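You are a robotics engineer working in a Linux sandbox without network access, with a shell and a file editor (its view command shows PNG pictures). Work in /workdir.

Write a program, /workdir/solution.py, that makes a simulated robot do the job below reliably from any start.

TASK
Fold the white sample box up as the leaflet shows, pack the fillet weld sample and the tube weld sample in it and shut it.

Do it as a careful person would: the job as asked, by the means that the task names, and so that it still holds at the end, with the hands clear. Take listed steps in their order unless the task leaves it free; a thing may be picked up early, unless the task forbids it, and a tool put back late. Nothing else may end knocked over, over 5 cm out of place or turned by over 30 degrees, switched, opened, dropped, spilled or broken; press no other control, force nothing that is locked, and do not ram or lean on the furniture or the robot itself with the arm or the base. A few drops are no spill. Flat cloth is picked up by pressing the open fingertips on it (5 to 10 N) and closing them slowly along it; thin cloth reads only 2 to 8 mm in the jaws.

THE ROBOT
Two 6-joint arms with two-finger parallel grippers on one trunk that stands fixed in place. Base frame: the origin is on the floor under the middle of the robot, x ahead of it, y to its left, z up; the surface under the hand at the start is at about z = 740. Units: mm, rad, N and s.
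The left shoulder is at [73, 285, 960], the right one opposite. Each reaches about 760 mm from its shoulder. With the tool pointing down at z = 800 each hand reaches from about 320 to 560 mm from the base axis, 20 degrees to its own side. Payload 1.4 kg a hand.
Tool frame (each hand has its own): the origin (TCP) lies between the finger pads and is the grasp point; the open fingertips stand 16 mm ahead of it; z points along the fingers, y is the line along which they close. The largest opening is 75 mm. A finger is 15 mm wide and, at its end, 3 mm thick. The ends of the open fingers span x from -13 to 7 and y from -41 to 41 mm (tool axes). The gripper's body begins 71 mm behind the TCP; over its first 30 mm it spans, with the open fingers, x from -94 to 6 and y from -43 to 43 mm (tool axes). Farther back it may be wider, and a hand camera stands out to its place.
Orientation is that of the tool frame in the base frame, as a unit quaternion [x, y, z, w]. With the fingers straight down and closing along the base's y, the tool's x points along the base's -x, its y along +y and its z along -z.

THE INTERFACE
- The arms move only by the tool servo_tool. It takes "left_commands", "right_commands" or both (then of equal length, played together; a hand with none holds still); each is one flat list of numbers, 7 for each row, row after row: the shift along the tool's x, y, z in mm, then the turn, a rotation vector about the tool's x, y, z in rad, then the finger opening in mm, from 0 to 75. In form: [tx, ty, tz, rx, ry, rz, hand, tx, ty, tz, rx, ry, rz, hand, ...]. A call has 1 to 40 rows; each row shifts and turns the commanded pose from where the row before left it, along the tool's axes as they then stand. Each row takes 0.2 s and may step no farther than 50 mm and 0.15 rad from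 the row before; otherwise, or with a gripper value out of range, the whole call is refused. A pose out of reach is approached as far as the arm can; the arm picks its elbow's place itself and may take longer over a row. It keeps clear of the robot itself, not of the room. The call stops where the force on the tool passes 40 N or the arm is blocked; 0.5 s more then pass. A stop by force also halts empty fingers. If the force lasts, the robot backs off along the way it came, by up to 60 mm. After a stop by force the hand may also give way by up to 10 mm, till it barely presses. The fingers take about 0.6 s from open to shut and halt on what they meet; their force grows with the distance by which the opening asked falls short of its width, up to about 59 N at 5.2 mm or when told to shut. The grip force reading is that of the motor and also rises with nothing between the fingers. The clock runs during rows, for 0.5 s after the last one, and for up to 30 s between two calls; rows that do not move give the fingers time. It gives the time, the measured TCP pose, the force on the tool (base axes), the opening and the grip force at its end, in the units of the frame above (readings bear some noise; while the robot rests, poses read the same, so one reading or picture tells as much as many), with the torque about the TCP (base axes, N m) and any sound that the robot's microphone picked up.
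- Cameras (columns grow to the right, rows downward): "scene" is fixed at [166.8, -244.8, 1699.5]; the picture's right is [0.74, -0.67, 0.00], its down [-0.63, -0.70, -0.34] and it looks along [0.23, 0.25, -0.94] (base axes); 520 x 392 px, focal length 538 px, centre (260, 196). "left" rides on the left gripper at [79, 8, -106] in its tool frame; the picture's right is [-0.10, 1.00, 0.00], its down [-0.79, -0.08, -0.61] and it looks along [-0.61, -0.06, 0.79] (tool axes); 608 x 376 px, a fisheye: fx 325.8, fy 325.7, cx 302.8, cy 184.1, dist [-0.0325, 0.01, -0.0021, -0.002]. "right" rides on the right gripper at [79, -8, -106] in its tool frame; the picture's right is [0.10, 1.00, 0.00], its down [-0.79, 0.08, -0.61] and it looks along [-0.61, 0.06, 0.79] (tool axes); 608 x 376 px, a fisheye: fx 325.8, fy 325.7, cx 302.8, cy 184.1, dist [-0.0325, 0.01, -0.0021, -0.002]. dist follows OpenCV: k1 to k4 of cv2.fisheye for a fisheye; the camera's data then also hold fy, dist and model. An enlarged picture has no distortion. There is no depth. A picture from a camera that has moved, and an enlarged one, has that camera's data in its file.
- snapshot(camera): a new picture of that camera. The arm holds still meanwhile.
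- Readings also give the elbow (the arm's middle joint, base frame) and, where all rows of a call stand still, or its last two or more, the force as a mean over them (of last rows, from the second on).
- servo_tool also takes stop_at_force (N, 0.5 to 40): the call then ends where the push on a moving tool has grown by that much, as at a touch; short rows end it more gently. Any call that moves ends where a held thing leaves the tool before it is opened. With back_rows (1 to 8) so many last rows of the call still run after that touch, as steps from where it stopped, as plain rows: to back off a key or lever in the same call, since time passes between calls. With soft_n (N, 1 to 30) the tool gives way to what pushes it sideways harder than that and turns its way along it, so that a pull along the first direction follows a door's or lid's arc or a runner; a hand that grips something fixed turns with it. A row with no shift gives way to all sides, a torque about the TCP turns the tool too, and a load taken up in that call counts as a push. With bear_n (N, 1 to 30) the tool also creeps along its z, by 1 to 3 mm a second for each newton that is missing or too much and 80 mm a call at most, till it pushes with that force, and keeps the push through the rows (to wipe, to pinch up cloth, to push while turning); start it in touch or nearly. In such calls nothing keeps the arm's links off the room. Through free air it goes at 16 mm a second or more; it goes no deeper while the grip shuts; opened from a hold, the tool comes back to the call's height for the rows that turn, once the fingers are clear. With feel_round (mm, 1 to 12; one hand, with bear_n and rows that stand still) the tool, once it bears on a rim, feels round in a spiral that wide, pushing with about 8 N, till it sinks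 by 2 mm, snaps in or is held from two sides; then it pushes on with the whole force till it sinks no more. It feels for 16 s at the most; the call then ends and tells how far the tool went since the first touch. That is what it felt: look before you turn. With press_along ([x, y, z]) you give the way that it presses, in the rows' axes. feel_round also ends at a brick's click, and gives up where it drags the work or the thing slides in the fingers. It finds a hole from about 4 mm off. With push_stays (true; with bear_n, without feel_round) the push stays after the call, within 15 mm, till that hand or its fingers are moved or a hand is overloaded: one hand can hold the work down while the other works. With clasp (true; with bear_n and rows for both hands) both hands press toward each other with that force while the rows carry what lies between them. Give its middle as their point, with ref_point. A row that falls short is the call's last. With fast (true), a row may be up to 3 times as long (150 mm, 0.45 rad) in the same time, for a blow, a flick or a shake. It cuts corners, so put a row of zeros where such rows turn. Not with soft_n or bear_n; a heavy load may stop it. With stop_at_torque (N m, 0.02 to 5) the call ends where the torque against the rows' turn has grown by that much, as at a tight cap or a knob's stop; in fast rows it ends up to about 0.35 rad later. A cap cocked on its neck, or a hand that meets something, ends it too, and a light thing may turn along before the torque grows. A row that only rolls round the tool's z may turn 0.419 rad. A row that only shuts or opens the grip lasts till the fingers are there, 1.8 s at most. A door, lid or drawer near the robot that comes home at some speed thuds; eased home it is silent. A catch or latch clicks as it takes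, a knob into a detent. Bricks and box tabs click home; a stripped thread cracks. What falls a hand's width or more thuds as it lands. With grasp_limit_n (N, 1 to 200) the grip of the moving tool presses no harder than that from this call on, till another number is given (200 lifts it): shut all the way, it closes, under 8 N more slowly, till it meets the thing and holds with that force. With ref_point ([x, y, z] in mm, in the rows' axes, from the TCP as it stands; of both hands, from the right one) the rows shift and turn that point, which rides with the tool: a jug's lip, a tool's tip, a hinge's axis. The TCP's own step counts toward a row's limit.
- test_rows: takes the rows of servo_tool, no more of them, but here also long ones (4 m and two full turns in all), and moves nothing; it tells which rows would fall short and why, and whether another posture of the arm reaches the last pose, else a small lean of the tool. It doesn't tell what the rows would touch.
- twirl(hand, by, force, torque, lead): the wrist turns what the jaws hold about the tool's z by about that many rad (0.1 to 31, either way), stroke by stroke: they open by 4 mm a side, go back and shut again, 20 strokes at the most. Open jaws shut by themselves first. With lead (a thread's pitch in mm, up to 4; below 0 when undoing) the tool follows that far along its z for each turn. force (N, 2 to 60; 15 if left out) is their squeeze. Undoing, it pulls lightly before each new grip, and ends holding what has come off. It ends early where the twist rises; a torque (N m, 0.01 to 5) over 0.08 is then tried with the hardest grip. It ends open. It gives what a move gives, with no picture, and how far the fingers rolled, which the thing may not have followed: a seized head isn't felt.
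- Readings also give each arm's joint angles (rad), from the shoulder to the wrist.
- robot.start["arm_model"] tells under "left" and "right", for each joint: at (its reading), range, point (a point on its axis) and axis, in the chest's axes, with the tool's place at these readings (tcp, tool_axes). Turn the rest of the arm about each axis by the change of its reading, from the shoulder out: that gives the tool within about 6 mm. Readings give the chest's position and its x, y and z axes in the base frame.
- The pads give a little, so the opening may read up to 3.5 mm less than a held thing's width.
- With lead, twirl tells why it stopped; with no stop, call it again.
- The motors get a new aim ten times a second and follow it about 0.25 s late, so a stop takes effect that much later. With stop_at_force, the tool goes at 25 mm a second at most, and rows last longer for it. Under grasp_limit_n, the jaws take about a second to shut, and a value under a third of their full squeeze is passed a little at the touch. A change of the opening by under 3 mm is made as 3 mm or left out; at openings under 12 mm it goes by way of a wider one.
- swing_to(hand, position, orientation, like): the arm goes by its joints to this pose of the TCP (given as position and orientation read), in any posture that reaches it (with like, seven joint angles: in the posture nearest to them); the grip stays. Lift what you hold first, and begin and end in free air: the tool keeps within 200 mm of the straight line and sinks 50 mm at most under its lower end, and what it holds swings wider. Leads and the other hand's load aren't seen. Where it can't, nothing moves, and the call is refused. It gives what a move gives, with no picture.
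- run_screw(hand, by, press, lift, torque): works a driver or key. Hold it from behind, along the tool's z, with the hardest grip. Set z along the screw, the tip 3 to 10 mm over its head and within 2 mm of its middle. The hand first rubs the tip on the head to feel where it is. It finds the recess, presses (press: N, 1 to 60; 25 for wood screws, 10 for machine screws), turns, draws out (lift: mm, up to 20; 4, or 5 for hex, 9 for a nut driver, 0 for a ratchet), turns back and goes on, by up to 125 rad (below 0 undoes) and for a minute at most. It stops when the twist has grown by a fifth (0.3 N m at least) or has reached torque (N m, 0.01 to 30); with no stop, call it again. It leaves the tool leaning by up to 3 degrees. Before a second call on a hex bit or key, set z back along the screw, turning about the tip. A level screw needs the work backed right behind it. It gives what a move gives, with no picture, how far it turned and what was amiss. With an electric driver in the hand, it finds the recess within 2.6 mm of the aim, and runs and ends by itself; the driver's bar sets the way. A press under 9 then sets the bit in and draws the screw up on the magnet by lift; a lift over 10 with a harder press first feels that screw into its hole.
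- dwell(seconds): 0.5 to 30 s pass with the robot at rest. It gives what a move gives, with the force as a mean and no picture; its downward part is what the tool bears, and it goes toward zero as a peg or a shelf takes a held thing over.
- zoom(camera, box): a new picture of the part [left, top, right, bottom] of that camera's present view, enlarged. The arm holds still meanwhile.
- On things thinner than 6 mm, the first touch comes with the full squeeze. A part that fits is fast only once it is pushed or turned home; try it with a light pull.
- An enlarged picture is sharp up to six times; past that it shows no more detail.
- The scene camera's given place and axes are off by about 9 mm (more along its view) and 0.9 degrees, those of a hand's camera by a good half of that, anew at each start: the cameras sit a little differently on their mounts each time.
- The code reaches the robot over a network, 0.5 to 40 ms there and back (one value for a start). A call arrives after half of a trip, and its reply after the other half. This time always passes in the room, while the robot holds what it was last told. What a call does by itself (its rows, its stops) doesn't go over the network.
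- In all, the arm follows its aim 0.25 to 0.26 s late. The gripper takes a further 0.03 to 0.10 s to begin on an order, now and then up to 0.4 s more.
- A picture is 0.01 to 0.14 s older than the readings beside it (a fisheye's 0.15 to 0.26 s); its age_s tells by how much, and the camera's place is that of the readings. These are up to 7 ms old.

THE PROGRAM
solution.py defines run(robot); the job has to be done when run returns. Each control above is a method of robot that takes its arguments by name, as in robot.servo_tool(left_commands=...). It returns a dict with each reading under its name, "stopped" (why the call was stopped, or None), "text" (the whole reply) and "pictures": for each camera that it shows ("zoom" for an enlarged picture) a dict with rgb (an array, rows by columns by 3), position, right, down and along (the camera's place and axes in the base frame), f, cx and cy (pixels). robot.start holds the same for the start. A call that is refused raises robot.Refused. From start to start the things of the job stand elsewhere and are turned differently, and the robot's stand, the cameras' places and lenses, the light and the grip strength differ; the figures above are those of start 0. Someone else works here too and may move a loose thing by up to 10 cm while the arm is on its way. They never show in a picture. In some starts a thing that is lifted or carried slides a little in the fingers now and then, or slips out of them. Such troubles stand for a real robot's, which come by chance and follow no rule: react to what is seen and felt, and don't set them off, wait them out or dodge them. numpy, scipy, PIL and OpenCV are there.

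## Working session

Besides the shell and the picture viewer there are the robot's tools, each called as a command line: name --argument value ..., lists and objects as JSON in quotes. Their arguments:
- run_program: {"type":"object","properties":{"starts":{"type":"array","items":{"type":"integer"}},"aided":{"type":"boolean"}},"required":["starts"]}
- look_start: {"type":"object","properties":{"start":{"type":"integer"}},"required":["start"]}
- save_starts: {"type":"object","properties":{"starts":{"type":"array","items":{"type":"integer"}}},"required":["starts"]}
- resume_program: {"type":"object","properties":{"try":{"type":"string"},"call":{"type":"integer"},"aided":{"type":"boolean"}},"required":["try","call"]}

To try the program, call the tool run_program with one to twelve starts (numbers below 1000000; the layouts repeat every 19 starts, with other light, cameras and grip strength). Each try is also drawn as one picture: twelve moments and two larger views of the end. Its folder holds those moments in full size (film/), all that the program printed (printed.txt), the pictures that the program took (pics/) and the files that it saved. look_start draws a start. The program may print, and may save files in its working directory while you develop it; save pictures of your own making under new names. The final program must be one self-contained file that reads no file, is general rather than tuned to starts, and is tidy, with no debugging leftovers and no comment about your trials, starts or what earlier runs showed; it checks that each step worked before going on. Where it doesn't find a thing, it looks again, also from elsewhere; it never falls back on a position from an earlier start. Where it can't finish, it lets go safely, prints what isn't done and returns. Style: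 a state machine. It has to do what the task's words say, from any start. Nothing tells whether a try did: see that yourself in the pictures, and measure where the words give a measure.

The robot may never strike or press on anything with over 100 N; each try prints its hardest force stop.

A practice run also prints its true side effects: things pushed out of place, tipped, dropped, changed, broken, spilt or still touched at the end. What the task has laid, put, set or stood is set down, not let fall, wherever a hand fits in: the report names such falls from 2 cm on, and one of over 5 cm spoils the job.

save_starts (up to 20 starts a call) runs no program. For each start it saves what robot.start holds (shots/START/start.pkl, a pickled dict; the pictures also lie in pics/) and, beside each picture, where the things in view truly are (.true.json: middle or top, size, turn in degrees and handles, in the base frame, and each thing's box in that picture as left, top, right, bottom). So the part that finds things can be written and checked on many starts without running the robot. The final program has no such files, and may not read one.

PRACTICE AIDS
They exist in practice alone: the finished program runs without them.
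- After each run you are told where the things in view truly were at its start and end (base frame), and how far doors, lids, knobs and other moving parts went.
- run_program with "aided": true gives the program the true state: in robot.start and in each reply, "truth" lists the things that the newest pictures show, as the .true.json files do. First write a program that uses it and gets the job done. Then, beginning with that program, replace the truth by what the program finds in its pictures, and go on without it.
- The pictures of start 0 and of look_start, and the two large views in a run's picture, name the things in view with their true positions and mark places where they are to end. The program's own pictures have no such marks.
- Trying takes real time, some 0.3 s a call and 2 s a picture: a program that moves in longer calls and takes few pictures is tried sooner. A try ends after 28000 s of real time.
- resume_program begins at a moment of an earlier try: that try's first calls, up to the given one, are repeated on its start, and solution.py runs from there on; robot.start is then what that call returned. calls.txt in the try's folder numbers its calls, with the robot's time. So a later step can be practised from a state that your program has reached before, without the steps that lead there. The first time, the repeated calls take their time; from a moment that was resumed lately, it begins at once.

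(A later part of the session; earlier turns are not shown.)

```bash
cd /workdir && cat src/k_task.py
```

```text
# ---- The job.

MOST_TRIES = collections.defaultdict(lambda: 8, survey=7, inspect=150, fold=12, pack=14)
MOST_MISHAPS = 5  # In a row.


class Task:
    """The state machine: each state is a method, and the next one follows from what was last seen."""

    def __init__(self, crew):
        self.crew, self.world, self.rig = crew, crew.world, crew.rig
        self.tries, self.put_off = collections.Counter(), set()
        self.locked, self.checked, self.failed_carries, self.in_the_way = False, False, 0, []

    def next_state(self):
        if not self.world.found:
            return self.survey,
        if self.world.unclear:
            return self.inspect,
        due = self.due()
        return next((state for state in due if state not in self.put_off), (self.survey,)) if due else None

    def due(self):
        """The states that could come next, in the leaflet's order."""
        world, angles = self.world, self.world.angles
        turned = angles['back'] + angles['lid']
        if turned > 172:
            return [] if self.checked else [(self.check_lid,)]
        if turned > 30:
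            return [(self.spread, side) for side in self.in_the_way] + [(self.shut_lid,)]
        if sides := self.sides_due():
            return sides
        ears = self.ears_due()
        if not self.locked:
            return ears + self.front_due() * all(state[1] in BACK_EARS for state in ears)
        if len(world.packed) < len(KINDS):
            return ears + [(self.pack,) if world.loose else (self.survey,)]
        return ears + self.flaps_due() or [(self.raise_lid,) if lid_corner(angles)[2] < 22 else (self.shut_lid,)]

    def sides_due(self):
        angles, states = self.world.angles, []
        for side in SIDES:
            bare = max(angles[ear] for ear in side.panels[1:]) < 20
            if angles[side.crease] < (88 - 2 * self.tries[self.fold_side, side] if bare else 65):
                states.append((self.fold_side, side))
        return states

    def ears_due(self):
        angles, states = self.world.angles, []
        for ear in BACK_EARS + FRONT_EARS * (not self.locked):
            if angles[ear.name] < 42:
                states.append((self.turn_ear, ear))
            elif angles[ear.name] < 87 - self.tries[self.squash_ear, ear]:
                states.append((self.squash_ear, ear))
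        return states

    def front_due(self):
        angles = self.world.angles
        if angles['front'] < 15:
            return [(self.fold, FRONT)]
        return [(self.nudge, side) for side in SIDES if angles[side.crease] < 85
                and self.tries[self.nudge, side] <= self.tries[self.roll_front,]] + [(self.roll_front,)]

    def flaps_due(self):
        """A wing passes its side wall by little more than a millimetre, so it has to stand square."""
        angles, states = self.world.angles, []
        for wing in WINGS:
            if angles[wing.crease] < 75:
                states.append((self.fold, wing))
            elif angles[wing.crease] < 89.2 - 0.8 * self.tries[self.square, wing]:
                states.append((self.square, wing))
        if angles[TUCK.crease] < 60 - 2 * self.tries[self.fold, TUCK]:
            states.append((self.fold, TUCK))
        return states

    def survey(self):
        """Looks the table over with the fixed camera and with both hands, and the box from near by."""
        crew, world = self.crew, self.world
        crew.release()
        if self.tries[self.survey,] > 1 and not world.found:
            world.nudged(60.0, 20.0)
        for hand in HANDS:
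            crew.withdraw(hand)
        self.glance('scene')
        for hand in HANDS:
            for T in LOOKOUTS[hand]:
                rows = crew.route(hand, T, 75.0)[1]
                if rows:
                    crew.follow(hand, rows)
                    self.glance(hand)
            if world.found:
                any(crew.looks(hand, here=False))
            self.glance('scene')
            crew.withdraw(hand)
        world.table.wall_in(np.array([ROOT * [1, SIDE[hand], 1] for hand in HANDS] + [T[:3, 3] for T in STANDBY.values()]))

    def glance(self, camera):
        self.world.look(camera)
        if self.world.found:
            self.world.spot(camera, survey=True)

    def inspect(self):
        self.crew.inspect(self.crew.worker)
        if self.world.loose:
            self.world.spot(self.crew.worker)

    def fold(self, flap):
        start = self.world.angles[flap.crease]
        if math.radians(start) * flap.places[0][1] < 12:
            done = lift(self.crew, flap.lift_job())
        else:
            done = push(self.crew, flap.push_job(start))
        self.world.expect(flap.crease, rest_after(flap.top) if done else start, 30.0)
        if flap is FRONT:
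            for crease in ('top', 'inner'):
                self.world.bent(crease, 2.0)
        return done

    def fold_side(self, side):
        if self.fold(side):
            for ear in side.panels[1:]:
                self.world.expect(ear, -25.0, 20.0)

    def square(self, wing):
        self.fold(wing)

    def spread(self, side):
        self.in_the_way.remove(side)
        play(self.crew, side.spread_job())
        self.world.bent(side.crease, 1.0)

    def nudge(self, side):
        play(self.crew, side.nudge_job(self.world.angles[side.crease]))
        self.world.bent(side.crease, 4.0)

    def turn_ear(self, ear):
        play(self.crew, ear.turn_job(self.world.angles))
        self.world.expect(ear.name, 60.0, 30.0)
        self.world.bent(ear.wall, 3.0)

    def squash_ear(self, ear):
        squash(self.crew, ear.squash_job(self.world.angles))
        self.world.expect(ear.name, 90.0, 30.0)
        self.world.bent(ear.wall, 3.0)

    def roll_front(self):
        world, angles = self.world, self.world.angles
        self.locked = roll(self.crew, roll_job(angles['front'], angles['top'] + angles['inner']))
        if self.locked:
            for crease, angle in zip(ROLL, (90.0, 86.0, 94.0, 90.0, 90.0)):
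                world.expect(crease, angle, 1.5)
        else:
            for crease, angle in zip(ROLL, (52.0, 45.0, 45.0)):
                world.expect(crease, angle, 30.0)
        for side in SIDES:
            world.expect(side.crease, *(89.5, 0.5) if self.locked else (angles[side.crease], 4.0))

    def pack(self):
        crew, world = self.crew, self.world
        crew.release()
        thing = min(world.loose[:len(KINDS) - len(world.packed)], key=lambda thing: KINDS.index(thing.kind))
        if world.in_box(thing):
            return self.stow(thing)
        plan = plan_carry(crew, thing)
        if (not plan or self.failed_carries > 1) and (place := packing_place(crew, thing)) is not None:
            self.failed_carries = 0
            crew.shunt(place)
        elif plan:
            self.fetch(thing, plan)
        else:
            raise NoRoom(f'no hand can pack the {thing.kind.name}')

    def stow(self, thing):
        """Makes sure of a sample that has slipped from the fingers into the box, and slides it clear of the walls."""
        crew, world = self.crew, self.world
        seen = sight(crew, crew.nearer_hand(), thing)
        world.loose = [other for other in world.loose if not world.in_box(other)]
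        if seen and world.in_box(seen) and not world.counted(seen):
            inside = seen.moved(inv(world.box))
            if np.linalg.norm(crowding(inside)) < 1 or self.tries[self.pack,] == MOST_TRIES['pack']:
                world.packed.append(inside)
            else:
                play(crew, slide_job(inside))
                crew.release()
                seek(crew, crew.worker, world.box[:3, 3])

    def fetch(self, thing, plan):
        crew, world, hand = self.crew, self.world, plan.hand
        crew.withdraw(OTHER[hand])
        crew.travel(hand, hovering(thing.T @ plan.pick, SIGHT_HEIGHT), PICK_OPENING)
        there, seen = self.rig.goal[hand], sight(crew, hand, thing)
        if seen and np.linalg.norm(Sample(thing.kind, seen.T).points() - thing.points(), axis=1).max() > 25:
            return
        world.loose = [other for other in world.loose if other.distance(seen or thing) > 1]
        if seen is None:
            return
        if self.rig.goal[hand] is not there:
            crew.travel(hand, hovering(seen.T @ plan.pick, SIGHT_HEIGHT), PICK_OPENING)
        self.failed_carries += 1
        if carry(crew, seen, plan):
            self.failed_carries = 0
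            world.packed.append(Sample(seen.kind, plan.berth))
            lying = sight(crew, hand, world.packed[-1].moved(world.box))
            if lying and lying.distance(world.packed[-1].moved(world.box)) < 40:
                world.packed[-1].T = inv(world.box) @ lying.T
        else:
            seek(crew, hand, world.tool(hand)[:3, 3] * [1, 1, 0] + TABLE * UP)

    def raise_lid(self):
        lift(self.crew, raise_job())
        for crease in ('back', 'lid'):
            self.world.expect(crease, 5.0, 30.0)

    def shut_lid(self):
        crew, world = self.crew, self.world
        world.gaping = False
        inside = shut(crew, close_job(world.angles['back'], world.angles['lid']))
        self.in_the_way = [] if inside else list(SIDES)
        for crease in LID_PANELS[2:]:
            world.expect(crease, 88.0 if inside else world.angles[crease], 1.5)
        world.nudged(10.0, 3.0)
        for crease in ('back', 'lid'):
            world.expect(crease, 90.0 if inside else 50.0, 100.0)
        for hand in (crew.worker, OTHER[crew.worker]):
            crew.withdraw(hand)
        world.look('scene')

    def check_lid(self):
        """Looks down on the box from two places: an open one has much the same outline, but shows the samples."""
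        crew, world, clear = self.crew, self.world, 0
        crew.worker = crew.nearer_hand()
        for fits in crew.looks(crew.worker, apply(world.box, RIM * UP), here=False):
            if any(world.in_box(thing) for thing in world.spot(crew.worker)):
                world.gaping = True
                for crease in ('back', 'lid'):
                    world.expect(crease, 20.0, 100.0)
                break
            if (clear := clear + fits) == 2:
                break
        self.checked = clear > 0 and not world.gaping and world.angles['back'] + world.angles['lid'] > 172

    def undone(self):
        parts = (('folding the box', self.locked), ('packing the samples', len(self.world.packed) == len(KINDS)),
                 ('shutting the lid', self.checked))
        return [part for part, done in parts if not done]

    def run(self):
        """Goes from state to state; returns what kept it from finishing, or None."""
        mishaps = []
        while state := self.next_state():
            action, *things = state
            name = action.__name__
            self.tries[state] += 1
            if self.tries[state] > MOST_TRIES[name] or len(mishaps) > MOST_MISHAPS:
                return f'{name.replace("_", " ")} failed' + ''.join(f' ({mishap})' for mishap in mishaps[-1:])
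            try:
                action(*things)
                self.crew.worked = []
                if name != 'inspect':
                    mishaps, self.put_off = [], set()
            except NoRoom as trouble:
                mishaps.append(trouble)
                self.tries[state] -= 1
                self.put_off.add(state)
            except (Trouble, self.rig.robot.Refused, ValueError) as trouble:
                mishaps.append(trouble)
                self.crew.back_off()
        return None
```

resume_program --try "runs/125_start71" --call 733 --aided true

```text
start 71: the program ran to its end; ended at 2183 s after 330 calls; force stops 0; side effects: none; picture: runs/134_start71/film.png
truly, at the start (base frame, mm): white sample box middle [320.0, 123.0, 741.0], turned 47.0 degrees; fillet weld sample middle [470.0, -144.0, 749.0], turned 115.0 degrees; white sample box inside top [319.0, 124.0, 743.0], turned 47.0 degrees; tube weld sample middle [522.0, -62.0, 751.0], turned 93.0 degrees; white sample box back wall middle [239.0, 198.0, 741.0], turned to -0.0 degrees (shut 90.0, open 0.0); white sample box left side middle [249.0, 45.0, 741.0], turned to -0.0 degrees (shut 90.0, open 0.0); white sample box right side middle [392.0, 200.0, 741.0], turned to -0.0 degrees (shut 90.0, open 0.0); white sample box front wall middle [402.0, 48.0, 741.0], turned to -0.0 degrees (shut 90.0, open 0.0); white sample box left back ear middle [170.0, 119.0, 741.0], turned to 0.0 degrees (shut 90.0, open 0.0); white sample box right back ear middle [313.0, 273.0, 741.0], turned to 0.0 degrees (shut 90.0, open 0.0); white sample box wall top middle [425.0, 26.0, 741.0], turned to -0.0 degrees (shut 90.0, open 0.0); white sample box left front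 ear middle [328.0, -28.0, 741.0], turned to -0.0 degrees (shut 90.0, open 0.0); white sample box right front ear middle [471.0, 127.0, 741.0], turned to -0.0 degrees (shut 90.0, open 0.0); white sample box inner wall middle [449.0, 4.0, 741.0], turned to -0.0 degrees (shut 90.0, open 0.0); white sample box lid middle [162.0, 270.0, 741.0], turned to 0.0 degrees (shut 90.0, open 0.0); white sample box left lid wing middle [95.0, 203.0, 741.0], turned to 0.0 degrees (shut 90.0, open 0.0)
truly, at the end (base frame, mm): white sample box middle [463.0, -52.0, 741.0], turned 14.0 degrees; fillet weld sample middle [423.0, -54.0, 752.0], turned 105.0 degrees; white sample box inside top [462.0, -50.0, 743.0], turned 14.0 degrees; tube weld sample middle [491.0, -36.0, 754.0], turned 106.0 degrees; white sample box lid flap middle [412.0, 147.0, 916.0], turned to 72.3 degrees (shut 90.0, open 0.0); leaflet middle [454.0, 464.0, 873.0], turned -56.0 degrees; white sample box left lid wing middle [354.0, 85.0, 850.0], turned to 91.1 degrees (shut 90.0, open 0.0); white sample box lid middle [419.0, 118.0, 834.0], turned to 22.8 degrees (shut 90.0, open 0.0); white sample box left front ear middle [436.0, -140.0, 771.0], turned to 89.6 degrees (shut 90.0, open 0.0); white sample box right lid wing middle [493.0, 120.0, 850.0], turned to 89.2 degrees (shut 90.0, open 0.0); white sample box wall top middle [482.0, -128.0, 800.0], turned to 85.0 degrees (shut 90.0, open 0.0); white sample box front wall middle [483.0, -131.0, 771.0], turned to 89.5 degrees (shut 90.0, open 0.0); white sample box inner wall middle [481.0, -124.0, 771.0], turned to 94.3 degrees (shut 90.0, open 0.0); white sample box left side middle [388.0, -71.0, 771.0], turned to 89.0 degrees (shut 90.0, open 0.0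); white sample box right front ear middle [528.0, -116.0, 771.0], turned to 89.6 degrees (shut 90.0, open 0.0); white sample box back wall middle [436.0, 51.0, 757.0], turned to 31.6 degrees (shut 90.0, open 0.0)
truly, parts that move: white sample box back wall turns from 90 (shut) to 0 (open) degrees: -0 at the start, -0 to 73.8 on the way, 31.6 at the end; white sample box left side turns from 90 (shut) to 0 (open) degrees: -0 at the start, -0 to 91.4 on the way, 89 at the end; white sample box right side turns from 90 (shut) to 0 (open) degrees: -0 at the start, -0 to 90.8 on the way, 89 at the end; white sample box front wall turns from 90 (shut) to 0 (open) degrees: -0 at the start, -0 to 90.4 on the way, 89.5 at the end; white sample box left back ear turns from 90 (shut) to 0 (open) degrees: 0 at the start, 0 to 107.6 on the way, 93.7 at the end; white sample box right back ear turns from 90 (shut) to 0 (open) degrees: 0 at the start, 0 to 96.3 on the way, 93.1 at the end; white sample box wall top turns from 90 (shut) to 0 (open) degrees: -0 at the start, -0 to 85.9 on the way, 85 at the end; white sample box left front ear turns from 90 (shut) to 0 (open) degrees: -0 at the start, -0 to 89.9 on the way, 89.6 at the end
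```

```bash
cd /workdir && grep -v '  look\|   \. \|   & ' runs/134_start71/log.txt | cut -c1-260 | head -120
```

```text
S-=91 be-=94 fe+=90 F=90 T=84 I=95 B=9 L=-2 w+=90 w-=87 fl=67 box=459,-77,741,13,0
STATE 782 t1396 cpu0 square wing-
 job 791 l z[ 4 -3 -9] x[ 1  9 -3] hold [ 15 185] z[ 0  5 -8] 
   under: [ 2  5 -4] S+=91 be+=93 B=-0 L=0 | rise 1 [ 8  3 -1] w-=109 
   top [ 3  0 -1]  w-=172
  = w-=92 | est S+=89 S-=91 be+=94 be-=94 fe+=90 fe-=90 F=89 T=84 I=95 B=9 w+=90 w-=89 fl=67
STATE 799 t1448 cpu28 shut_lid
 job 816 l z[ 5 -5 -7] x[-9 -3 -4] hold [-25 -78] z[ 0  5 -8] 
  =  | est B=4 L=9 fl=88
STATE 841 t1530 cpu36 square wing+
 SHUNT [450. -70.  30.]
  -> box=461,-71,741,30,0
 TROUBLE 939 the arms have no room at the wing+
STATE 941 t1815 cpu179 square wing+
 TROUBLE 1036 the arms have no room at the wing+
STATE 1038 t2047 cpu278 shut_lid
 SHUNT [450. -70.  15.]
  -> fe-=90 box=457,-73,741,16,0
 job 1060 l z[ 5 -6 -6] x[-9 -3 -3] hold [  0 -78] z[ 3  5 -8] 
  = B=33 L=23 | est B=31 L=29
STATE 1069 t2107 cpu286 spread side+
 job 1079 l z[ 4 -3 -9] x[ 1  9 -3] hold [-25 -78] z[ 3  5 -8] 
STATE 1080 t2128 cpu286 spread side-
 SHUNT [450. -35.  15.]
  -> F=90 B=32 box=463,-52,741,14,0
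 job 1100 l z[-4 -3 -9] x[-1  9 -3] hold [-25 -78] z[ 3  5 -8] 
END shut lid failed S-=89 fe+=90 fe-=90 F=90 T=85 I=94 B=32 L=23 w+=89 w-=91 fl=72
```

View /workdir/runs/134_start71/film.png

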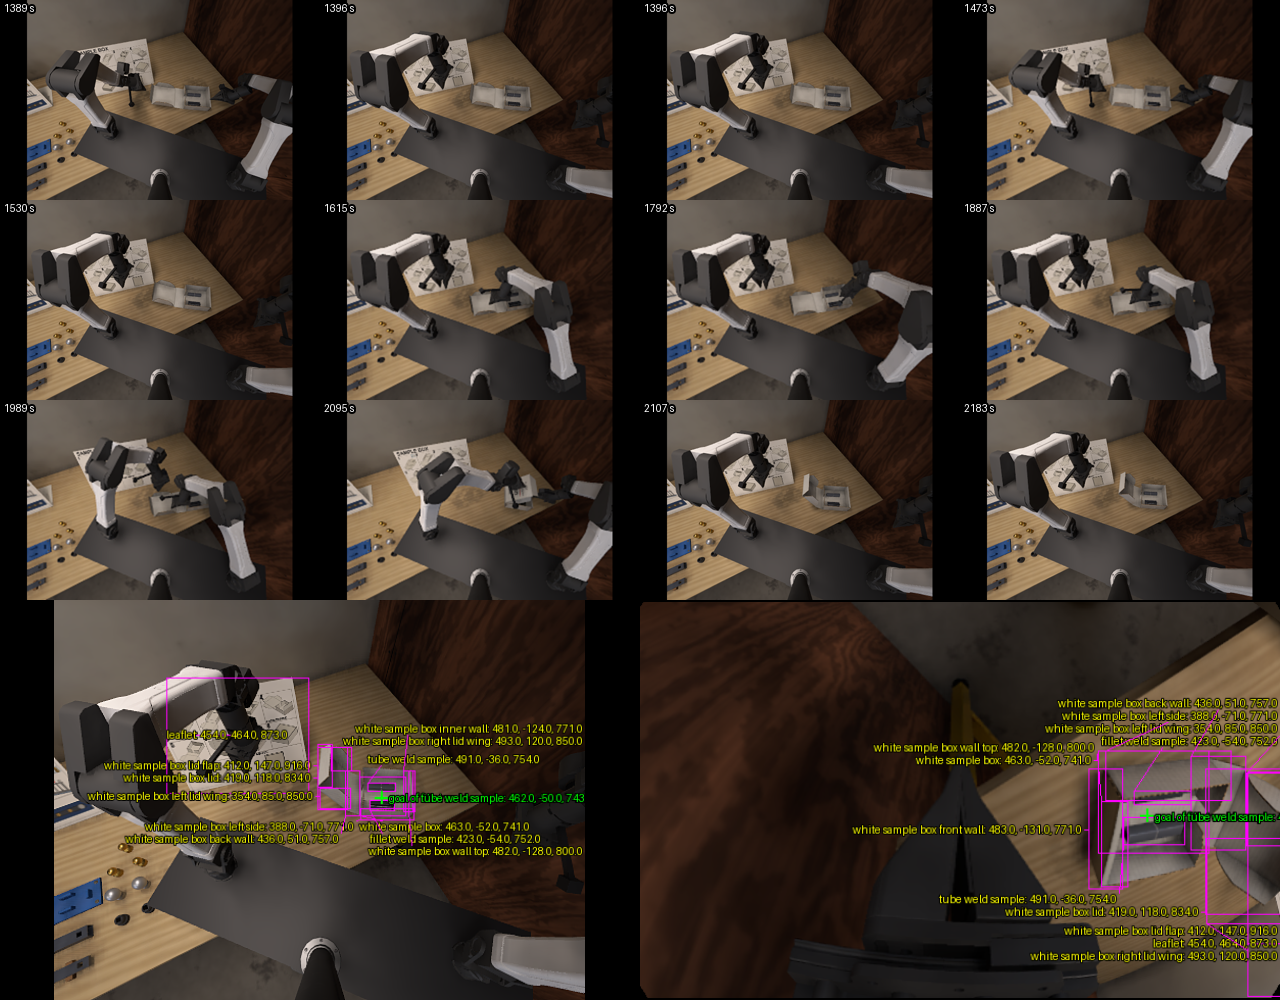

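```bash
cd /workdir && cat runs/134_start71/log.txt | cut -c1-240 | head -150
```

```text
S-=91 be-=94 fe+=90 F=90 T=84 I=95 B=9 L=-2 w+=90 w-=87 fl=67 box=459,-77,741,13,0
  look 782 s 0.94/99 err [-6  0  1] 
STATE 782 t1396 cpu0 square wing-
  look 785 r 0.80/169 err [-7  2  0] 
  look 790 l 0.62/121 err [-7  2  1] B+9 
 job 791 l z[ 4 -3 -9] x[ 1  9 -3] hold [ 15 185] z[ 0  5 -8] 
   under: [ 2  5 -4] S+=91 be+=93 B=-0 L=0 | rise 1 [ 8  3 -1] w-=109 
   top [ 3  0 -1]  w-=172
  look 799 l 0.62/116 err [-6  2  1] B+9 w--3 
  = w-=92 | est S+=89 S-=91 be+=94 be-=94 fe+=90 fe-=90 F=89 T=84 I=95 B=9 w+=90 w-=89 fl=67
STATE 799 t1448 cpu28 shut_lid
  look 805 r 0.95/103 err [-6  0  0] B+8 w--3 
  look 810 l 0.54/166 err [-29  21  -3] w-? 
  look 813 l 0.58/208 err [-13   1   1] B+8 w--4 
 job 816 l z[ 5 -5 -7] x[-9 -3 -4] hold [-25 -78] z[ 0  5 -8] 
   . l tip [ -5.    8.  120.7] w 0 miss [5 0 7] felt [-1  1  1] | F=90 B=2 L=14 fl=73 box=463,-79,741,11,0
   . r tip [ -25.5 -119.4  113.6] w 0 miss [0 0 0] felt [0 0 0] | 
   . l tip [-6.6 -1.2 97.2] w 0 miss [ 6 -5 11] felt [ 1  0 -1] | 
   . l tip [  8.9 -23.3 124.5] w 0 miss [ -8  16 -17] felt [-1  2  3] | 
   . l tip [-9.4 10.  80.3] w 0 miss [  9 -15  28] felt [ 0  0 -1] | 
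   . r tip [-28.4 -56.8  94.2] w 0 miss [  3 -11  -4] felt [0 0 0] | 
   & l tip [-4.  -3.8 89.7] w 0 miss [ 4 -5 12] felt [0 0 0] | 
   & r tip [-28.1 -56.8  83.3] w 0 miss [  3 -11  -4] felt [0 0 0] | 
   & l tip [-3.2 -6.8 82.5] w 0 miss [ 3 -5 11] felt [0 0 0] | 
   & r tip [-28.7 -58.8  74.9] w 0 miss [  3 -11  -5] felt [1 0 0] | 
   & l tip [-3.4 -9.2 69.9] w 0 miss [ 3 -6 12] felt [0 0 0] | 
   & r tip [-26.4 -64.4  73.6] w 0 miss [  1 -11  -4] felt [1 0 0] | 
   . r tip [ -24.  -120.5  113.6] w 0 miss [-1  1  0] felt [0 0 0] | 
   . l tip [-6.5 -8.8 56.8] w 0 miss [  6 -12  19] felt [0 0 0] | 
   . l tip [ 10.8 -36.3  90.7] w 0 miss [-10  14 -16] felt [-1  2  3] | 
   . l tip [-8.3 -9.6 56.8] w 0 miss [  8 -11  19] felt [ 0  0 -1] | 
   . l tip [  8.2 -43.8  88.7] w 0 miss [ -8  16 -27] felt [0 0 0] | 
   . l tip [-18.7   5.5  18.6] w 0 miss [ 18 -29  45] felt [-1  1 -1] | 
   . l tip [ 16.6 -52.2  89.5] w 0 miss [-16  24 -27] felt [-3  5  5] | 
   . l tip [  1.  -24.7 119.5] w 0 miss [-1 -2  3] felt [0 1 1] | 
  look 840 s 0.90/49 err [-8  2  1] w--4 fl+15 B? L? 
  look 841 l 0.70/232 err [-7  1  0] L-5 w--3 fl+15 
  =  | est B=4 L=9 fl=88
STATE 841 t1530 cpu36 square wing+
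 SHUNT [450. -70.  30.]
  look 844 r 0.75/219 err [-6  1  0] B+3 w--3 fl+15 
  look 849 r 0.87/219 err [-5  1  0] B+3 L-6 w--3 fl+15 
  -> box=461,-71,741,30,0
  look 852 r 0.84/109 err [-5  1  0] L-4 fl+14 
  look 857 l FAIL err [-5  1  0] be--4 B+3 L+10 fl+14 
  look 863 r 0.86/162 err [-3 -2  0] L+5 fl+14 
  look 866 r FAIL err [-3 -2  0] L+5 fl+14 
  look 869 r 0.86/161 err [-3 -2  0] L+5 fl+14 
  look 876 l FAIL err [-3 -2  0] be--9 B+3 L+10 fl+14 
  look 882 r 0.89/160 err [-4 -2  0] L+6 fl+14 
  look 885 r FAIL err [-4 -2  0] L+6 fl+14 
  look 888 r 0.87/161 err [-3 -2  0] L+6 fl+14 
  look 895 l FAIL err [-3 -2  0] be--10 B+3 L+10 fl+15 
  look 901 r 0.86/162 err [-3 -2  0] L+6 fl+15 
  look 904 r FAIL err [-3 -2  0] L+6 fl+15 
  look 907 r 0.88/161 err [-3 -2  0] L+6 fl+15 
  look 914 l FAIL err [-3 -2  0] be--8 B+3 L+10 fl+15 
  look 920 r 0.88/156 err [-3 -1  0] L+6 fl+15 
  look 923 r FAIL err [-3 -1  0] L+6 fl+15 
  look 926 r 0.84/187 err [-4 -1  0] L+6 fl+15 
  look 933 l FAIL err [-4 -1  0] be--8 B+4 L+10 fl+15 
  look 939 r 0.78/145 err [-4 -2  0] L+6 fl+15 
 TROUBLE 939 the arms have no room at the wing+
STATE 941 t1815 cpu179 square wing+
  look 944 r FAIL err [-4 -2  0] L+6 fl+15 
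  look 947 r 0.77/149 err [-3 -2  0] L+6 fl+15 
  look 954 l FAIL err [-3 -2  0] be--11 B+3 L+10 fl+15 
  look 960 r 0.75/110 err [-4 -2  0] L+6 fl+15 
  look 963 r FAIL err [-4 -2  0] L+6 fl+15 
  look 966 r 0.78/150 err [-4 -2  0] L+6 fl+15 
  look 973 l FAIL err [-4 -2  0] be--12 B+3 L+10 fl+15 
  look 979 r 0.77/152 err [-4 -1  0] L+6 fl+15 
  look 982 r FAIL err [-4 -1  0] L+6 fl+15 
  look 985 r 0.71/84 err [-4 -1  0] fl+15 
  look 992 l FAIL err [-4 -1  0] be--9 B+3 L+10 fl+15 
  look 998 r 0.55/167 err [-4 -1  0] fl+15 
  look 1001 r FAIL err [-4 -1  0] L+6 fl+15 
  look 1004 r 0.56/167 err [-4 -1  0] fl+15 
  look 1011 l FAIL err [-4 -1  0] be--12 B+3 L+10 fl+15 
  look 1017 r 0.62/164 err [-4 -1  0] fl+15 
  look 1020 r FAIL err [-4 -1  0] L+6 fl+15 
  look 1023 r 0.78/152 err [-4 -1  0] L+6 fl+15 
  look 1030 l FAIL err [-4 -1  0] be--13 B+3 L+10 fl+15 
  look 1036 r 0.55/162 err [-4 -1  0] fl+15 
 TROUBLE 1036 the arms have no room at the wing+
STATE 1038 t2047 cpu278 shut_lid
 SHUNT [450. -70.  15.]
  look 1041 r 0.75/225 err [-5  1  0] L+5 fl+15 
  look 1046 r 0.77/236 err [-6  0  0] fl+15 
  -> fe-=90 box=457,-73,741,16,0
  look 1049 r 0.95/94 err [-5  0  0] L+5 fl+15 
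  look 1054 l FAIL err [-5  0  0] L+5 fl+15 
  look 1057 l 0.79/256 err [-5 -2  0] L+5 fl+15 
 job 1060 l z[ 5 -6 -6] x[-9 -3 -3] hold [  0 -78] z[ 3  5 -8] 
   . l tip [ -2.3 -14.4 174.2] w 0 miss [  3  19 -47] felt [ 4 -6 -8] | be+=96 be-=97 B=74 L=55 w+=89 w-=91 box=459,-77,761,15,14
   . l tip [ -0.3 118.3 190.1] w 0 miss [ 0  6 -7] felt [0 0 0] | be+=93 be-=94 B=58 L=34 box=457,-72,741,15,0
  look 1068 s 0.86/45 err [-7  1  0] fl+15 B? L? 
  look 1069 l 0.78/150 err [-6  1  0] L+6 fl+14 
  = B=33 L=23 | est B=31 L=29
STATE 1069 t2107 cpu286 spread side+
  look 1073 r 0.74/129 err [-6  0  0] L+6 fl+14 
  look 1078 l 0.86/109 err [-5 -1  0] L+6 
 job 1079 l z[ 4 -3 -9] x[ 1  9 -3] hold [-25 -78] z[ 3  5 -8] 
   . l tip [ 59.    1.3 107. ] w 0 miss [ 0 -1  0] felt [0 0 0] | S+=89
STATE 1080 t2128 cpu286 spread side-
 SHUNT [450. -35.  15.]
  look 1086 r 0.69/240 err [-8  6  0] fl+14 
  look 1091 r 0.72/263 err [-6  1  0] fl+14 
  -> F=90 B=32 box=463,-52,741,14,0
  look 1094 r 0.94/123 err [-6  0  0] fl+14 
  look 1099 l 0.82/126 err [-5 -2  0] L+7 
 job 1100 l z[-4 -3 -9] x[-1  9 -3] hold [-25 -78] z[ 3  5 -8] 
   . l tip [-61.4   0.7 108.7] w 0 miss [ 2 -1 -1] felt [0 0 0] | S-=89 fe+=91
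END shut lid failed S-=89 fe+=90 fe-=90 F=90 T=85 I=94 B=32 L=23 w+=89 w-=91 fl=72
```

```bash
cd /workdir && cat src/j_steps.py && cat src/h_strokes.py
```

```text
# ---- Making the strokes, by feel.

def play(crew, job):
    stroke = crew.prepare(job)
    crew.perform(stroke.hand, stroke.ways)


def squash(crew, job):
    """Pinches an ear on its wall, unless the finger sticks on the way round it."""
    stroke = crew.prepare(job)
    hand, (near, arc, pinch, leave) = stroke.hand, stroke.phases
    crew.perform(hand, near)
    if np.linalg.norm(crew.guide(hand, arc, within=9, most=3)[:2]) < 16:
        crew.perform(hand, pinch)
    crew.perform(hand, leave)


def take_round(crew, hand, rise, over, press, back):
    """Takes a flap round with a finger that is behind it; False if it slips off."""
    if not crew.climb(hand, rise):
        return give_up(crew, hand, rise[-1])
    crew.perform(hand, over)
    if press:
        crew.press(hand, press, heading(*over[-2:]))
    crew.perform(hand, back)
    return True


def give_up(crew, hand, way):
    crew.perform(hand, [Way(pose(p=40 * UP) @ way.T, way.opening, pace=14)])
    return False


def push(crew, job):
    """Takes a flap round that stands off the table."""
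    stroke = crew.prepare(job)
    hand, (behind, rise, *others) = stroke.hand, stroke.phases
    crew.perform(hand, behind)
    crew.guide(hand, rise[:1])
    return take_round(crew, hand, rise, *others)


def lift(crew, job):
    """Takes a flat flap up by its edge; False if the finger did not get under it or slipped off."""
    stroke = crew.prepare(job)
    hand, (near, edge, walk, rise, *others) = stroke.hand, stroke.phases
    crew.perform(hand, near)
    crew.rig.settle(hand)
    for way in edge[:2]:
        crew.perform(hand, [way])
    shift = UP * np.clip(-crew.lack(hand, edge[1])[2] - 1, -5, 5)  # How much sooner than reckoned the finger met the table.
    crew.creep(hand, edge[2].changed(shift))
    for way in walk:
        crew.perform(hand, [way.changed(shift)])
    lack = crew.lack(hand, walk[-1].changed(shift))
    if np.linalg.norm(lack) > 16:
        return give_up(crew, hand, walk[-1])
    shift -= lack * [1, 1, 0] * 0.7  # The box has given way, and the finger must keep its squeeze on the edge.
    return take_round(crew, hand, [way.changed(shift) for way in rise], *others)


def roll(crew, job):
    """Rolls the front wall over the ears and works it down till both tabs have clicked; False if it jams."""
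    stroke = crew.prepare(job)
    hand, (over, down, rock, seat, leave), rig = stroke.hand, stroke.phases, crew.rig
    clicks = rig.clicks + 2
    crew.perform(hand, over)
    if any(crew.guide(hand, [way], most=8.0)[2] < -14 for way in down):
        crew.perform(hand, [over[-1], Way(pose(p=60 * UP) @ over[-1].T, over[-1].opening, pace=10)])
        return False
    for turn in range(12):
        crew.perform(hand, rock[:2], rest=3, grasp_limit_n=200)
        if rig.width[hand] > 12.5 and turn % 3 < 2:  # The tabs stand on the floor: the inner finger has to lift them along.
            crew.perform(hand, rock[2:], rest=5)
            crew.perform(hand, [Way(way.T, rig.width[hand] + 4, pace=4) for way in rock[:0:-1]])
        else:
            for squeeze in (200, 28, 14, 9, 5, 3, 0):  # The pinch keeps the tabs over their slots as it lets the palm through.
                if rig.clicks < clicks:
                    crew.perform(hand, [seat[squeeze == 0]], rest=3, grasp_limit_n=squeeze or 3)
        if rig.clicks >= clicks:
            break
    crew.perform(hand, leave, grasp_limit_n=200)
    return rig.clicks >= clicks


def tuck(crew, hand, down, hold, force):
    """Lowers the lid while the hand that held the rim bends the flap in; True if the flap's edge has passed the rim."""
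    crew.guide(hand, down[:1], within=4)
    crew.perform(hold.hand, [tucking(hold, -82, 108, 1.0), tucking(hold, -68, 98, 2.5), tucking(hold, -61, 90, force)], rest=3)
    for way, (y, z) in zip(down[1:], ((-61, 79), (-63, 70), (-69, 69))):
        crew.together({hand: way, hold.hand: tucking(hold, y, z, force, 4)})
    inside = crew.lack(hand, down[-1])[2] > -9
    if not inside:
        crew.perform(hand, down[:1])
    crew.perform(hold.hand, [tucking(hold, -95, 76), tucking(hold, -112, 90, pace=10), tucking(hold, -112, 114, pace=12)])
    return inside


def shut(crew, job):
    """One hand brings the lid over and presses it home once the other has tucked the flap in; False if the lid stays open."""
    stroke = crew.prepare(job)
    hand, (up, down, home, leave), hold = stroke.hand, stroke.phases, crew.hold
    crew.perform(hand, up)
    if crew.lack(hand, up[-1]) @ heading(*up[-2:]) > 11:  # A wing sits on its side wall.
        crew.perform(hand, up[::-1][:5])
        return False
    crew.hold = None
    crew.rig.move(hold.hand, Way(hold.anchor, 0.0))
    crew.perform(hold.hand, [tucking(hold, -78, 72, pace=4), tucking(hold, -108, 94, pace=10), tucking(hold, -112, 114, pace=12)])
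    inside = any(tuck(crew, hand, down, hold, force) for force in (3.2, 4.2, 5.2))
    if inside:
        crew.guide(hand, home, within=3)
    crew.perform(hand, leave if inside else up[::-1][:5])
    return inside


# ---- The strokes that fold the box, in the box frame.

CREASE_MOMENT, EAR_MOMENT = 200.0, 75.0  # N mm


def grips(out, leans=((0, 0.0),), slants=((0, 0.0),)):
    """Hands and orientations that close along out: hand, R, the finger on that side, cost.

    With a lean the fingertips lead against out; with a slant they lead sideways."""
    across = cross(out, UP)
    for hand in HANDS:
        for finger in (1, -1):
            for lean, lean_cost in leans:
                for slant, slant_cost in slants:
                    yield hand, about(across, -lean) @ about(out, slant) @ aim(-UP, finger * out), finger, lean_cost + slant_cost


def both_ways(*pairs):
    return [(0, 0.0)] + [(s * value, cost) for value, cost in pairs for s in (1, -1)]


def edge_squeeze(length):
    """The push on a flap's edge at which friction takes it up against its crease."""
    return max(4.5, 1.65 * CREASE_MOMENT / length)


class Flap:
    """Panels that turn about a crease on the table and are bent as far as top.

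    Places to take their edge are (along the crease, from the crease to the edge, cost); spots to hold the box are (x, y, cost).
    Where other card is in the flap's way, these forces press it down at the top."""

    def __init__(self, crease, top, places, spots, forces=()):
        point, axis = PANELS[crease][1:3]
        self.crease, self.top, self.places, self.spots, self.forces = crease, top, places, spots, forces
        self.hinge, self.axis = np.array([*point, CARD / 2]), np.array([*axis, 0.0])
        self.out = cross(UP, self.axis)
        self.panels = [name for name in NAMES if moved_by(crease, name)]

    def turned(self, angle, outward, upward):
        return about(self.axis, angle) @ (outward * self.out + upward * UP)

    def place(self, along, angle, radius, above=0.0):
        return self.hinge + along * np.abs(self.axis) + self.turned(angle, radius, above)

    def job(self, strokes, touchy=False):
        return Job(strokes, pressing(self.spots), self.panels,
                   [{self.crease: angle} for angle in np.arange(self.top, 0, -25)], touchy)

    def lift_job(self, opening=32.0):
        """Gets one finger under the flat edge and takes the flap round.

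        One corner of the pad lifts the cut edge a little by friction while the finger rocks, so that its other corner
        stays low and can be turned in under the card."""
        strokes = []
        across = cross(self.out, UP)
        for (hand, upright, finger, _), rock, (along, length, cost) in itertools.product(grips(self.out), (1, -1), self.places):
            def way(angle, radius, above, push, pace, yaw=10, lean=10, slant=0):
                R = about(UP, -rock * yaw) @ about(across, -lean) @ about(self.out, -rock * slant) @ upright
                place = self.place(along, angle, radius, above - CARD / 2) - rock * 4 * R @ upright.T @ across
                return Way(finger_at(place, R, opening, finger), opening, push, pace)

            def flat(reach, height, inward=0.0, upward=0.0, pace=4.0, **turn):
                return way(0, length + reach, height, self.turned(0, -inward, upward), pace, **turn)

            first, firm = CREASE_MOMENT / length * min(1.0, 7 / length / math.radians(12)), edge_squeeze(length)
            near = [flat(7, 45, slant=10), flat(6.5, 7, pace=15, slant=4)]
            edge = [flat(6.5, 0, 0, -4), flat(6.5, 0, 0, -1), flat(-1, 0, 3, -0.7)]
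            walk = [flat(-1, 0, 2.5, -2.5), flat(-2, 0, firm, -2), flat(-2, 3, firm, 0, slant=10),
                    flat(-2, 6, firm, first, slant=21), flat(-2, 6, firm, first, slant=21, yaw=-3)]
            rise, *others = self.carry(length, math.degrees(17 / length), 4.0,
                                       lambda *stop: way(*stop, yaw=-2, lean=11, slant=21))
            strokes.append(Stroke(hand, cost, near, edge, walk + rise[:1], rise, *others))
        return self.job(strokes, touchy=True)

    def push_job(self, start, opening=32.0):
        """Gets one finger behind a flap that stands off the table and takes it round."""
        strokes = []
        for (hand, R, finger, tilt_cost), (along, length, cost) in itertools.product(
                grips(self.out, ((11, 0.0), (22, 0.5)), both_ways((20, 0.5))), self.places):
            def way(angle, radius, above, push, pace):
                return Way(finger_at(self.place(along, angle, radius, above - CARD / 2), R, opening, finger), opening, push, pace)

            rise, *others = self.carry(length, start, np.clip(length * math.sin(math.radians(start)) - 10, 4, 10), way)
            behind = [Way(pose(p=12 * self.out + height * UP) @ rise[0].T, opening, pace=12) for height in (50, 0)]
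            strokes.append(Stroke(hand, cost + tilt_cost, behind, rise, *others))
        return self.job(strokes)

    def carry(self, length, start, below, way):
        """The stops that take the flap upright from an angle with a finger behind it, take it over, press it and ease it back.

        The edge sticks to the pad at first, so the finger's end follows its arc, a little below it, till the flap is steep."""
        def stop(angle, strength, pace, force=0.0):
            radius, under = length - np.interp(angle, (65, 115), (2, 12)), np.interp(angle, (65, 115), (below, 0))
            turn, squeeze = CREASE_MOMENT / radius, np.interp(angle, (24, 65), (edge_squeeze(length), 0))
            push = (strength * self.turned(angle, -squeeze, turn) - force * UP
                    - np.interp(force, (0, 8, 14), (0, 1.6, 5)) * self.out)
            return way(angle, radius - under * math.sin(math.radians(angle)), -under * math.cos(math.radians(angle)), push, pace)

        top, back = self.top, rest_after(self.top) - 16
        angles = np.union1d(np.arange(start, min(top, 127), 14), np.linspace(min(top, 133), top, 3))
        up = [stop(a, 1.0, 5 if a < 50 else 8, 0.3 * max(0, a - 133) * bool(self.forces)) for a in angles]
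        down = [stop(a, 0.6 * (a - back) / (top - back), 14) for a in np.linspace(top, back, 5)[1:]]
        clear = way(back, length + 8, 0, NO_PUSH, 14)
        steep, press = max(2, np.sum(angles < 92)), [stop(top, 0.0, 4, force) for force in self.forces]
        return up[:steep], up[steep:], press, down + [clear, Way(pose(p=35 * UP) @ clear.T, clear.opening)]

    def nudge_job(self, start):
        """Shut fingers push the standing wall in from outside, so that it rests as upright as its crease lets it."""
        strokes = []
        for hand, (R, cost) in itertools.product(HANDS, zip(HOLD_TURNS[HOLD_COSTS < 1], HOLD_COSTS)):
            def way(angle, gap, force=0.0, rise=0.0, pace=6.0):
                T = against(self.place(0, angle, 22, -CARD / 2), self.turned(angle, 0, -1), R, 0.0, 0, gap)
                return Way(pose(p=rise * UP) @ T, 0.0, -force * self.out, pace)

            ways = [way(start, 14, rise=60), way(start, 14, pace=14), way(91, 0, 1.5), way(91, 0, 3), way(91, 0, 3), way(85, 10),
                    way(85, 12, rise=60, pace=14)]
            strokes.append(Stroke(hand, cost, ways))
        return Job(strokes, pressing([(x, y, 0.0) for x in (-30, 30) for y in (-40, 0, 40, 180)]), self.panels)

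    def spread_job(self):
        """Shut fingers push the wall out from inside as far as its front ear lets it go, which makes room for the lid's wing."""
        strokes = []
        for (hand, R, _, cost), along in itertools.product(grips(-self.out, ((22, 0.0), (32, 0.5)), both_ways((20, 0.5))), (0, 25)):
            def way(gap, force=0.0, rise=0.0, pace=6.0):
                T = against(self.place(along, 90, 46, CARD / 2), -self.out, R, 0.0, 0, gap)
                return Way(pose(p=rise * UP) @ T, 0.0, force * self.out, pace)

            ways = [way(14, rise=60), way(14, pace=14), way(0, 2), way(0, 4), way(0, 4), way(10), way(12, rise=60, pace=14)]
            strokes.append(Stroke(hand, cost, ways))
        return Job(strokes, on_rim(), self.panels)


def rest_after(angle):
    """Where a crease comes to rest after it was bent this far."""
    return max(0.57 * (angle - 12), 0.0)


class Ear:
    """An ear on a standing side wall, and finger poses about its crease."""

    def __init__(self, end, side):
        self.name, self.wall = f'{end} ear{side}', 'side' + side
        self.out = np.array([1.0 if side == '+' else -1.0, 0.0, 0.0])
        self.along = np.array([0.0, 1.0 if end == 'back' else -1.0, 0.0])
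        self.sign = dot(cross(self.out, self.along), UP)

    def job(self, strokes, angles, *touched):
        spots = [(x, y, abs(y) / 120) for x in (-30, 30) for y in (-170, -50, 0, 50, 180) if y > -80 or angles['front'] < 10]
        return Job(strokes, pressing(spots), [self.name, *touched], [{self.name: a} for a in (45, 90, 135)])

    def turn_job(self, angles, tops=(140, 120, 100)):
        """The fingers take the ear loosely between them and turn with it."""
        strokes, wall, start = [], angles[self.wall], angles[self.name]
        for hand, finger, (slant, slant_cost), top in itertools.product(HANDS, (1, -1), both_ways((14, 0.5), (28, 2.0)), tops):
            def way(wall, angle, opening=7.0, strength=0.0, height=36.0, pace=8.0):
                T = panel_poses({self.wall: wall, self.name: angle})[self.name]
                place = (76.5 + height) * self.out + (78.2 + 44) * self.along
                R = about(UP, slant) @ aim(-self.out, finger * UP)
                return Way(T @ finger_at(place, R), opening, T[:3, 2] * strength * EAR_MOMENT / 44, pace)

            back = rest_after(top)
            ways = [way(wall, start, 34, height=80), way(wall, start, 34, pace=12), way(87, start, pace=6)]
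            ways += [way(88, a, strength=0.7) for a in np.linspace(start + 12, top, 2 + int((top - start) / 22))]
            ways += [way(88, a, strength=0.3, pace=12) for a in np.linspace(top, back, 4)[1:3]]
            ways += [way(87, back, pace=12), way(87, back, 24), way(87, back, 24, height=80, pace=14)]
            strokes.append(Stroke(hand, slant_cost + (max(tops) - top) / 12, ways))
        return self.job(strokes, angles)

    def squash_job(self, angles):
        """One finger goes round behind the half-turned ear and pinches it flat on its wall, so that it springs back square.

        The finger's leading edge must not hang far over the ear, or it wedges on the ear's top."""
        strokes, start = [], angles[self.name]
        for hand, R, finger, cost in grips(-self.out, slants=both_ways((12, 0.5), (24, 2.0))):
            overhang = math.degrees(math.asin(R[:, 2] @ self.along)) + 25 * (R[:, 0] @ self.along > 0)
            if overhang > 30:
                continue

            def way(angle, gap=0.0, force=0.0, rise=0.0, pace=8.0, wider=0.0):
                T = panel_poses({self.wall: 90, self.name: angle})[self.name]
                place = apply(T, (76.5 + 33) * self.out + (78.2 + 35) * self.along - CARD / 2 * UP)
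                pad = apply(against(place, -T[:3, 2], R, 0.0, finger, gap), TIP)
                opening = min(75.0, np.interp(angle, (100, 115, 150), (99, 92, 82)) + wider - pad @ self.out)
                push = force * T[:3, 2] * (1 if angle < 90 else np.abs(self.along))
                return Way(finger_at(pad + rise * UP, R, opening, finger), opening, push, pace)

            flat = finger_at(74.5 * self.out + 42 * self.along + 34 * UP, R)
            arc = [way(a, force=np.interp(a, (start, 130), (0.3, 1.5))) for a in np.linspace(start, 145, 6)]
            leave = [way(a, gap, pace=10) for a, gap in ((150, 0), (125, 0), (100, 3))]
            leave += [way(84, 13, 0, rise, 10, 16) for rise in (0, 50)]
            strokes.append(Stroke(hand, cost + max(overhang - 13, 0) / 2,
                                  [way(start, 12, rise=50), way(start, 12, pace=12)] + arc[:2], arc[2:],
                                  [Way(flat, 6.5, pace=4)] + [Way(flat, 6.5)] * 4, leave))
        return self.job(strokes, angles, self.wall)


BACK_EARS, FRONT_EARS = ([Ear(end, side) for side in '+-'] for end in ('back', 'front'))
SIDES = [Flap('side' + name, 158, [(0, 58.5, 0.5), (28, 58.5, 0), (-28, 58.5, 0), (55, 58.5, 1), (-55, 58.5, 1)],
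              [(-s * x, y, abs(y) / 40) for x in (5, 35) for y in (-60, -30, 0, 30, 60)], (14, 18, 22, 26))
         for name, s in (('+', 1), ('-', -1))]
FRONT = Flap('front', 80, [(0, 120.5, 0), (10, 120.5, 0.5), (-10, 120.5, 0.5)],
             [(x, y, 0.0) for x in (-25, 0, 25) for y in (-30, 10, 45)])
WINGS = [Flap('wing' + name, 166, [(233, 50.3, 0), (214, 50.3, 0.5), (252, 50.3, 0.5)],
              [(-s * x, y, 0.0) for x in (15, 40) for y in (185, 215, 250, 280)]) for name, s in (('+', 1), ('-', -1))]
TUCK = Flap('flap', 125, [(0, 48.5, 0), (36, 48.5, 0.3), (-36, 48.5, 0.3)],
            [(x, y, 0.0) for x in (-35, 0, 35) for y in (180, 195)])
PALM = np.array([-98.0, 0.0, -63.0])


def roll_job(start, curl):
    """One finger takes the front wall up and its inner wall over the ears; the other backs the wall for the pinch.

    The hand is slanted so that its palm then bears on the roll and drives the tabs into their slots."""
    strokes = []
    for hand, R, finger, cost in grips(FRONT.out, both_ways((8, 3.0)), ((22, 0.0), (-22, 0.0))):
        if R[2, 0] < 0:
            continue
        along = 48 * np.sign(R[0, 0])

        def way(y, z, opening, push=NO_PUSH, pace=8.0):
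            return Way(finger_at(np.array([along, y, z]), R, opening, -finger), opening, push, pace)

        def bent(wall, inner, force, opening=66.0, off=0.0, rise=0.0, pace=6.0):
            crease = FRONT.place(0, wall, 58.3)
            edge = crease + FRONT.turned(inner, 62, 0) - [0, 7, 9]
            face = crease + FRONT.turned(inner, np.interp(inner, (105, 190, 250), (51, 48, 36)),
                                         -1.5 - np.interp(inner, (180, 270), (0, 6.7)))
            _, y, z = edge if inner < 105 else face - [0, 3 * (inner < 170), -4]
            return way(y - off, z + rise, opening or y + 84, [0, force[0], -force[1]], pace)

        def backed(wall, force=0.0, off=0.0, rise=0.0, pace=6.0):
            place, opening = FRONT.place(along, wall, 58.3, -CARD / 2) + [0, -off, rise - 9], np.interp(wall, (70, 90), (75, 52))
            return Way(finger_at(place, about(LENGTHWISE, 13) @ R, opening, finger), opening, force * CROSSWISE, pace)

        def seated(force, opening):
            return Way(finger_at(np.array([along, -77.5, 21.5]), R), opening, -force * UP, 4, PALM)

        def pinched(opening, lean, force=0.0):
            return Way(finger_at(np.array([along, -75.0, 22.0]), about(LENGTHWISE, lean) @ R), opening, -force * UP, 4)

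        over = [bent(start, start + curl, (0, 0), 66, 12, 50), bent(start, start + curl, (0, 0), 66, 12, pace=14)]
        over += [bent(a, a + curl + (a - start) / 4, (a / 55, 0)) for a in np.linspace(start, 85, 6)]
        over += [bent(92, *stop) for stop in ((115, (3, 1)), (135, (2.5, 2.5)), (155, (1.5, 3.3)), (175, (0.3, 3.8)))
                 if stop[0] > 100 + curl]
        down = [bent(90, *stop)
                for stop in ((192, (0, 4)), (205, (1, 4), 0), (220, (2, 3.5), 0), (235, (2.5, 3), 0), (250, (2.5, 2), 0))]
        if curl > 90:  # The chain is rolled already, so the outer finger takes it up.
            over = [backed(start, off=12, rise=55), backed(start, off=12, pace=12)]
            over += [backed(a, np.interp(a, (start, 90), (1, 3.8))) for a in np.linspace(start, 90, 5)]
            down = down[1:]
        seat = [seated(27, 0), seated(27, 14)]
        rock = [pinched(22, -2, 3), pinched(0, -2), pinched(0, 13)]
        strokes.append(Stroke(hand, cost, over, down, rock, seat,
                              [seated(0, 13), way(-50, 28, 60.0), way(-50, 100, 66.0, pace=16)]))
    return Job(strokes, pressing([(x, y, 0.0) for x in (-35, 0, 35) for y in (15, 35, 52)]), ROLL + ['side+', 'side-'],
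               [{'front': 90, 'top': a, 'inner': 0} for a in (0, 45, 90, 135)])


LID_PANELS = ['back', 'lid', 'wing+', 'wing-', 'flap']
RIM = 62.0
RIM_PUSH = np.array([0.0, 3.0, -14.0])


def on_lid(total, reach, above=0.0):
    """A point that rides on the lid, which has turned this far in all: first with the back wall, then on its own."""
    T = panel_poses({'back': min(total, 90), 'lid': max(total - 90, 0)})['lid']
    return apply(T, [0, 139.8 + reach, above]), T[:3, :3]


def on_rim():
    return pressing([(x, -78.5, abs(x) / 30) for x in (0, 25, -25)], RIM_PUSH, RIM, HOLD_TURNS[:, 1, 2] > 0.45)


def lid_job(strokes, sweep):
    rim = on_rim()
    rim.later = [(0, -38, 58), (0, -30, 30)]
    return Job(strokes, rim, LID_PANELS, sweep)


def raise_job(top=50.0):
    """Shut fingertips take the lid's far end up by friction, so far that it stays off the table."""
    strokes = []
    for hand, R, _, cost in grips(CROSSWISE, ((40, 0.0), (30, 0.5)), both_ways((8, 1.5))):
        def way(total, reach, above=0.0, inward=0.0, upward=0.0, pace=6.0):
            place, axes = on_lid(total, reach, above)
            return Way(finger_at(place, R), 0.0, axes @ [0, -inward, upward], pace)

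        near = [way(0, 198, 70), way(0, 190, 14, pace=15), way(0, 167, 8, pace=8)]
        edge = [way(0, 164, 0, 0, -4), way(0, 164, 0, 0, -1), way(0, 156, 0, 2.8, -0.7)]
        walk = [way(0, 156, 0, 3.8, -0.5), way(2, 156, 0, 3.8, 0.5), way(5, 156, 0, 3.8, 1.0)]
        up = [way(a, 156, 0, 3.8, 1.0, 8) for a in np.linspace(12, top, 4)]
        back = [way(top - 14, 156, 0, 1.5, 0, 12), way(top - 28, 156, pace=12), way(top - 30, 180, pace=12),
                way(top - 18, 195, pace=20)]
        strokes.append(Stroke(hand, cost, near, edge, walk, walk[-1:], up, [], back))
    return lid_job(strokes, [{'back': top}])


def lid_corner(angles):
    return apply(panel_poses(angles)['lid'], [0, 293, 0])


def close_job(back, lid):
    """Shut fingers get behind the raised lid, take it up by its far edge and push it over the box."""
    strokes = []
    corner = lid_corner({'back': back, 'lid': lid})
    start = math.degrees(math.atan2(corner[2], corner[1] - 81.5))
    for hand, R, finger, cost in grips(CROSSWISE, ((45, 0.0), (35, 0.5)), both_ways((14, 0.5), (28, 2.0))):
        def under(total, inward, upward, off=(0, 0, 0), pace=12.0):
            place, axes = on_lid(total, 153.2)
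            return Way(finger_at(place + off + R @ [0, 9 * finger, 20], R), 0.0, axes @ [0, -inward, upward], pace)

        def behind(total, reach, force, pace=12.0):
            place, axes = on_lid(total, reach, -4.5)
            return Way(finger_at(place, R), 0.0, force * axes[:, 2], pace)

        up = [under(start, 0, 0, (0, 48, 50)), under(start, 0, 0, (0, 30, -2), 16), under(start, 0, 0, (0, 18, -4), 6),
              under(start, 0.8, 0.5, (0, 0, -4))]
        up += [under(a, np.interp(a, (15, 50), (0.8, 0)), 1.0) for a in np.linspace(start + 8, max(start + 12, 62), 4)]
        if back + lid > 60:
            face = panel_poses({'back': back, 'lid': lid})['lid']
            up = [Way(finger_at(apply(face, [0, 139.8 + reach, -off]), R), 0.0, pace=12)
                  for reach, off in ((150, 45), (120, 20), (120, 4))]
        up += [behind(*stop) for stop in ((78, 128, 1.3), (95, 118, 1.6), (110, 112, 1.6), (125, 105, 1.6), (140, 100, 1.6))
               if stop[0] > back + lid + 8]
        home = [behind(174, 104, 2.5, 6), behind(181, 108, 2.5, 3)]
        strokes.append(Stroke(hand, cost, up, [behind(a, 100, 1.8, 4) for a in (154, 158, 163, 170)], home,
                              [behind(176, 108, 0, 6), Way(pose(p=60 * UP) @ home[-1].T, 0.0)]))
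    return lid_job(strokes, [{'back': 90, 'lid': a} for a in (30, 50)])


def tucking(hold, y, z, force=0.0, pace=6.0):
    """The stop at which the hand that held the rim bears on an upright face above it."""
    place = np.array([apply(hold.T, TIP)[0], y, z])
    return Way(against(place, -CROSSWISE, hold.T[:3, :3], 0.0, 0), 0.0, force * CROSSWISE, pace)
```

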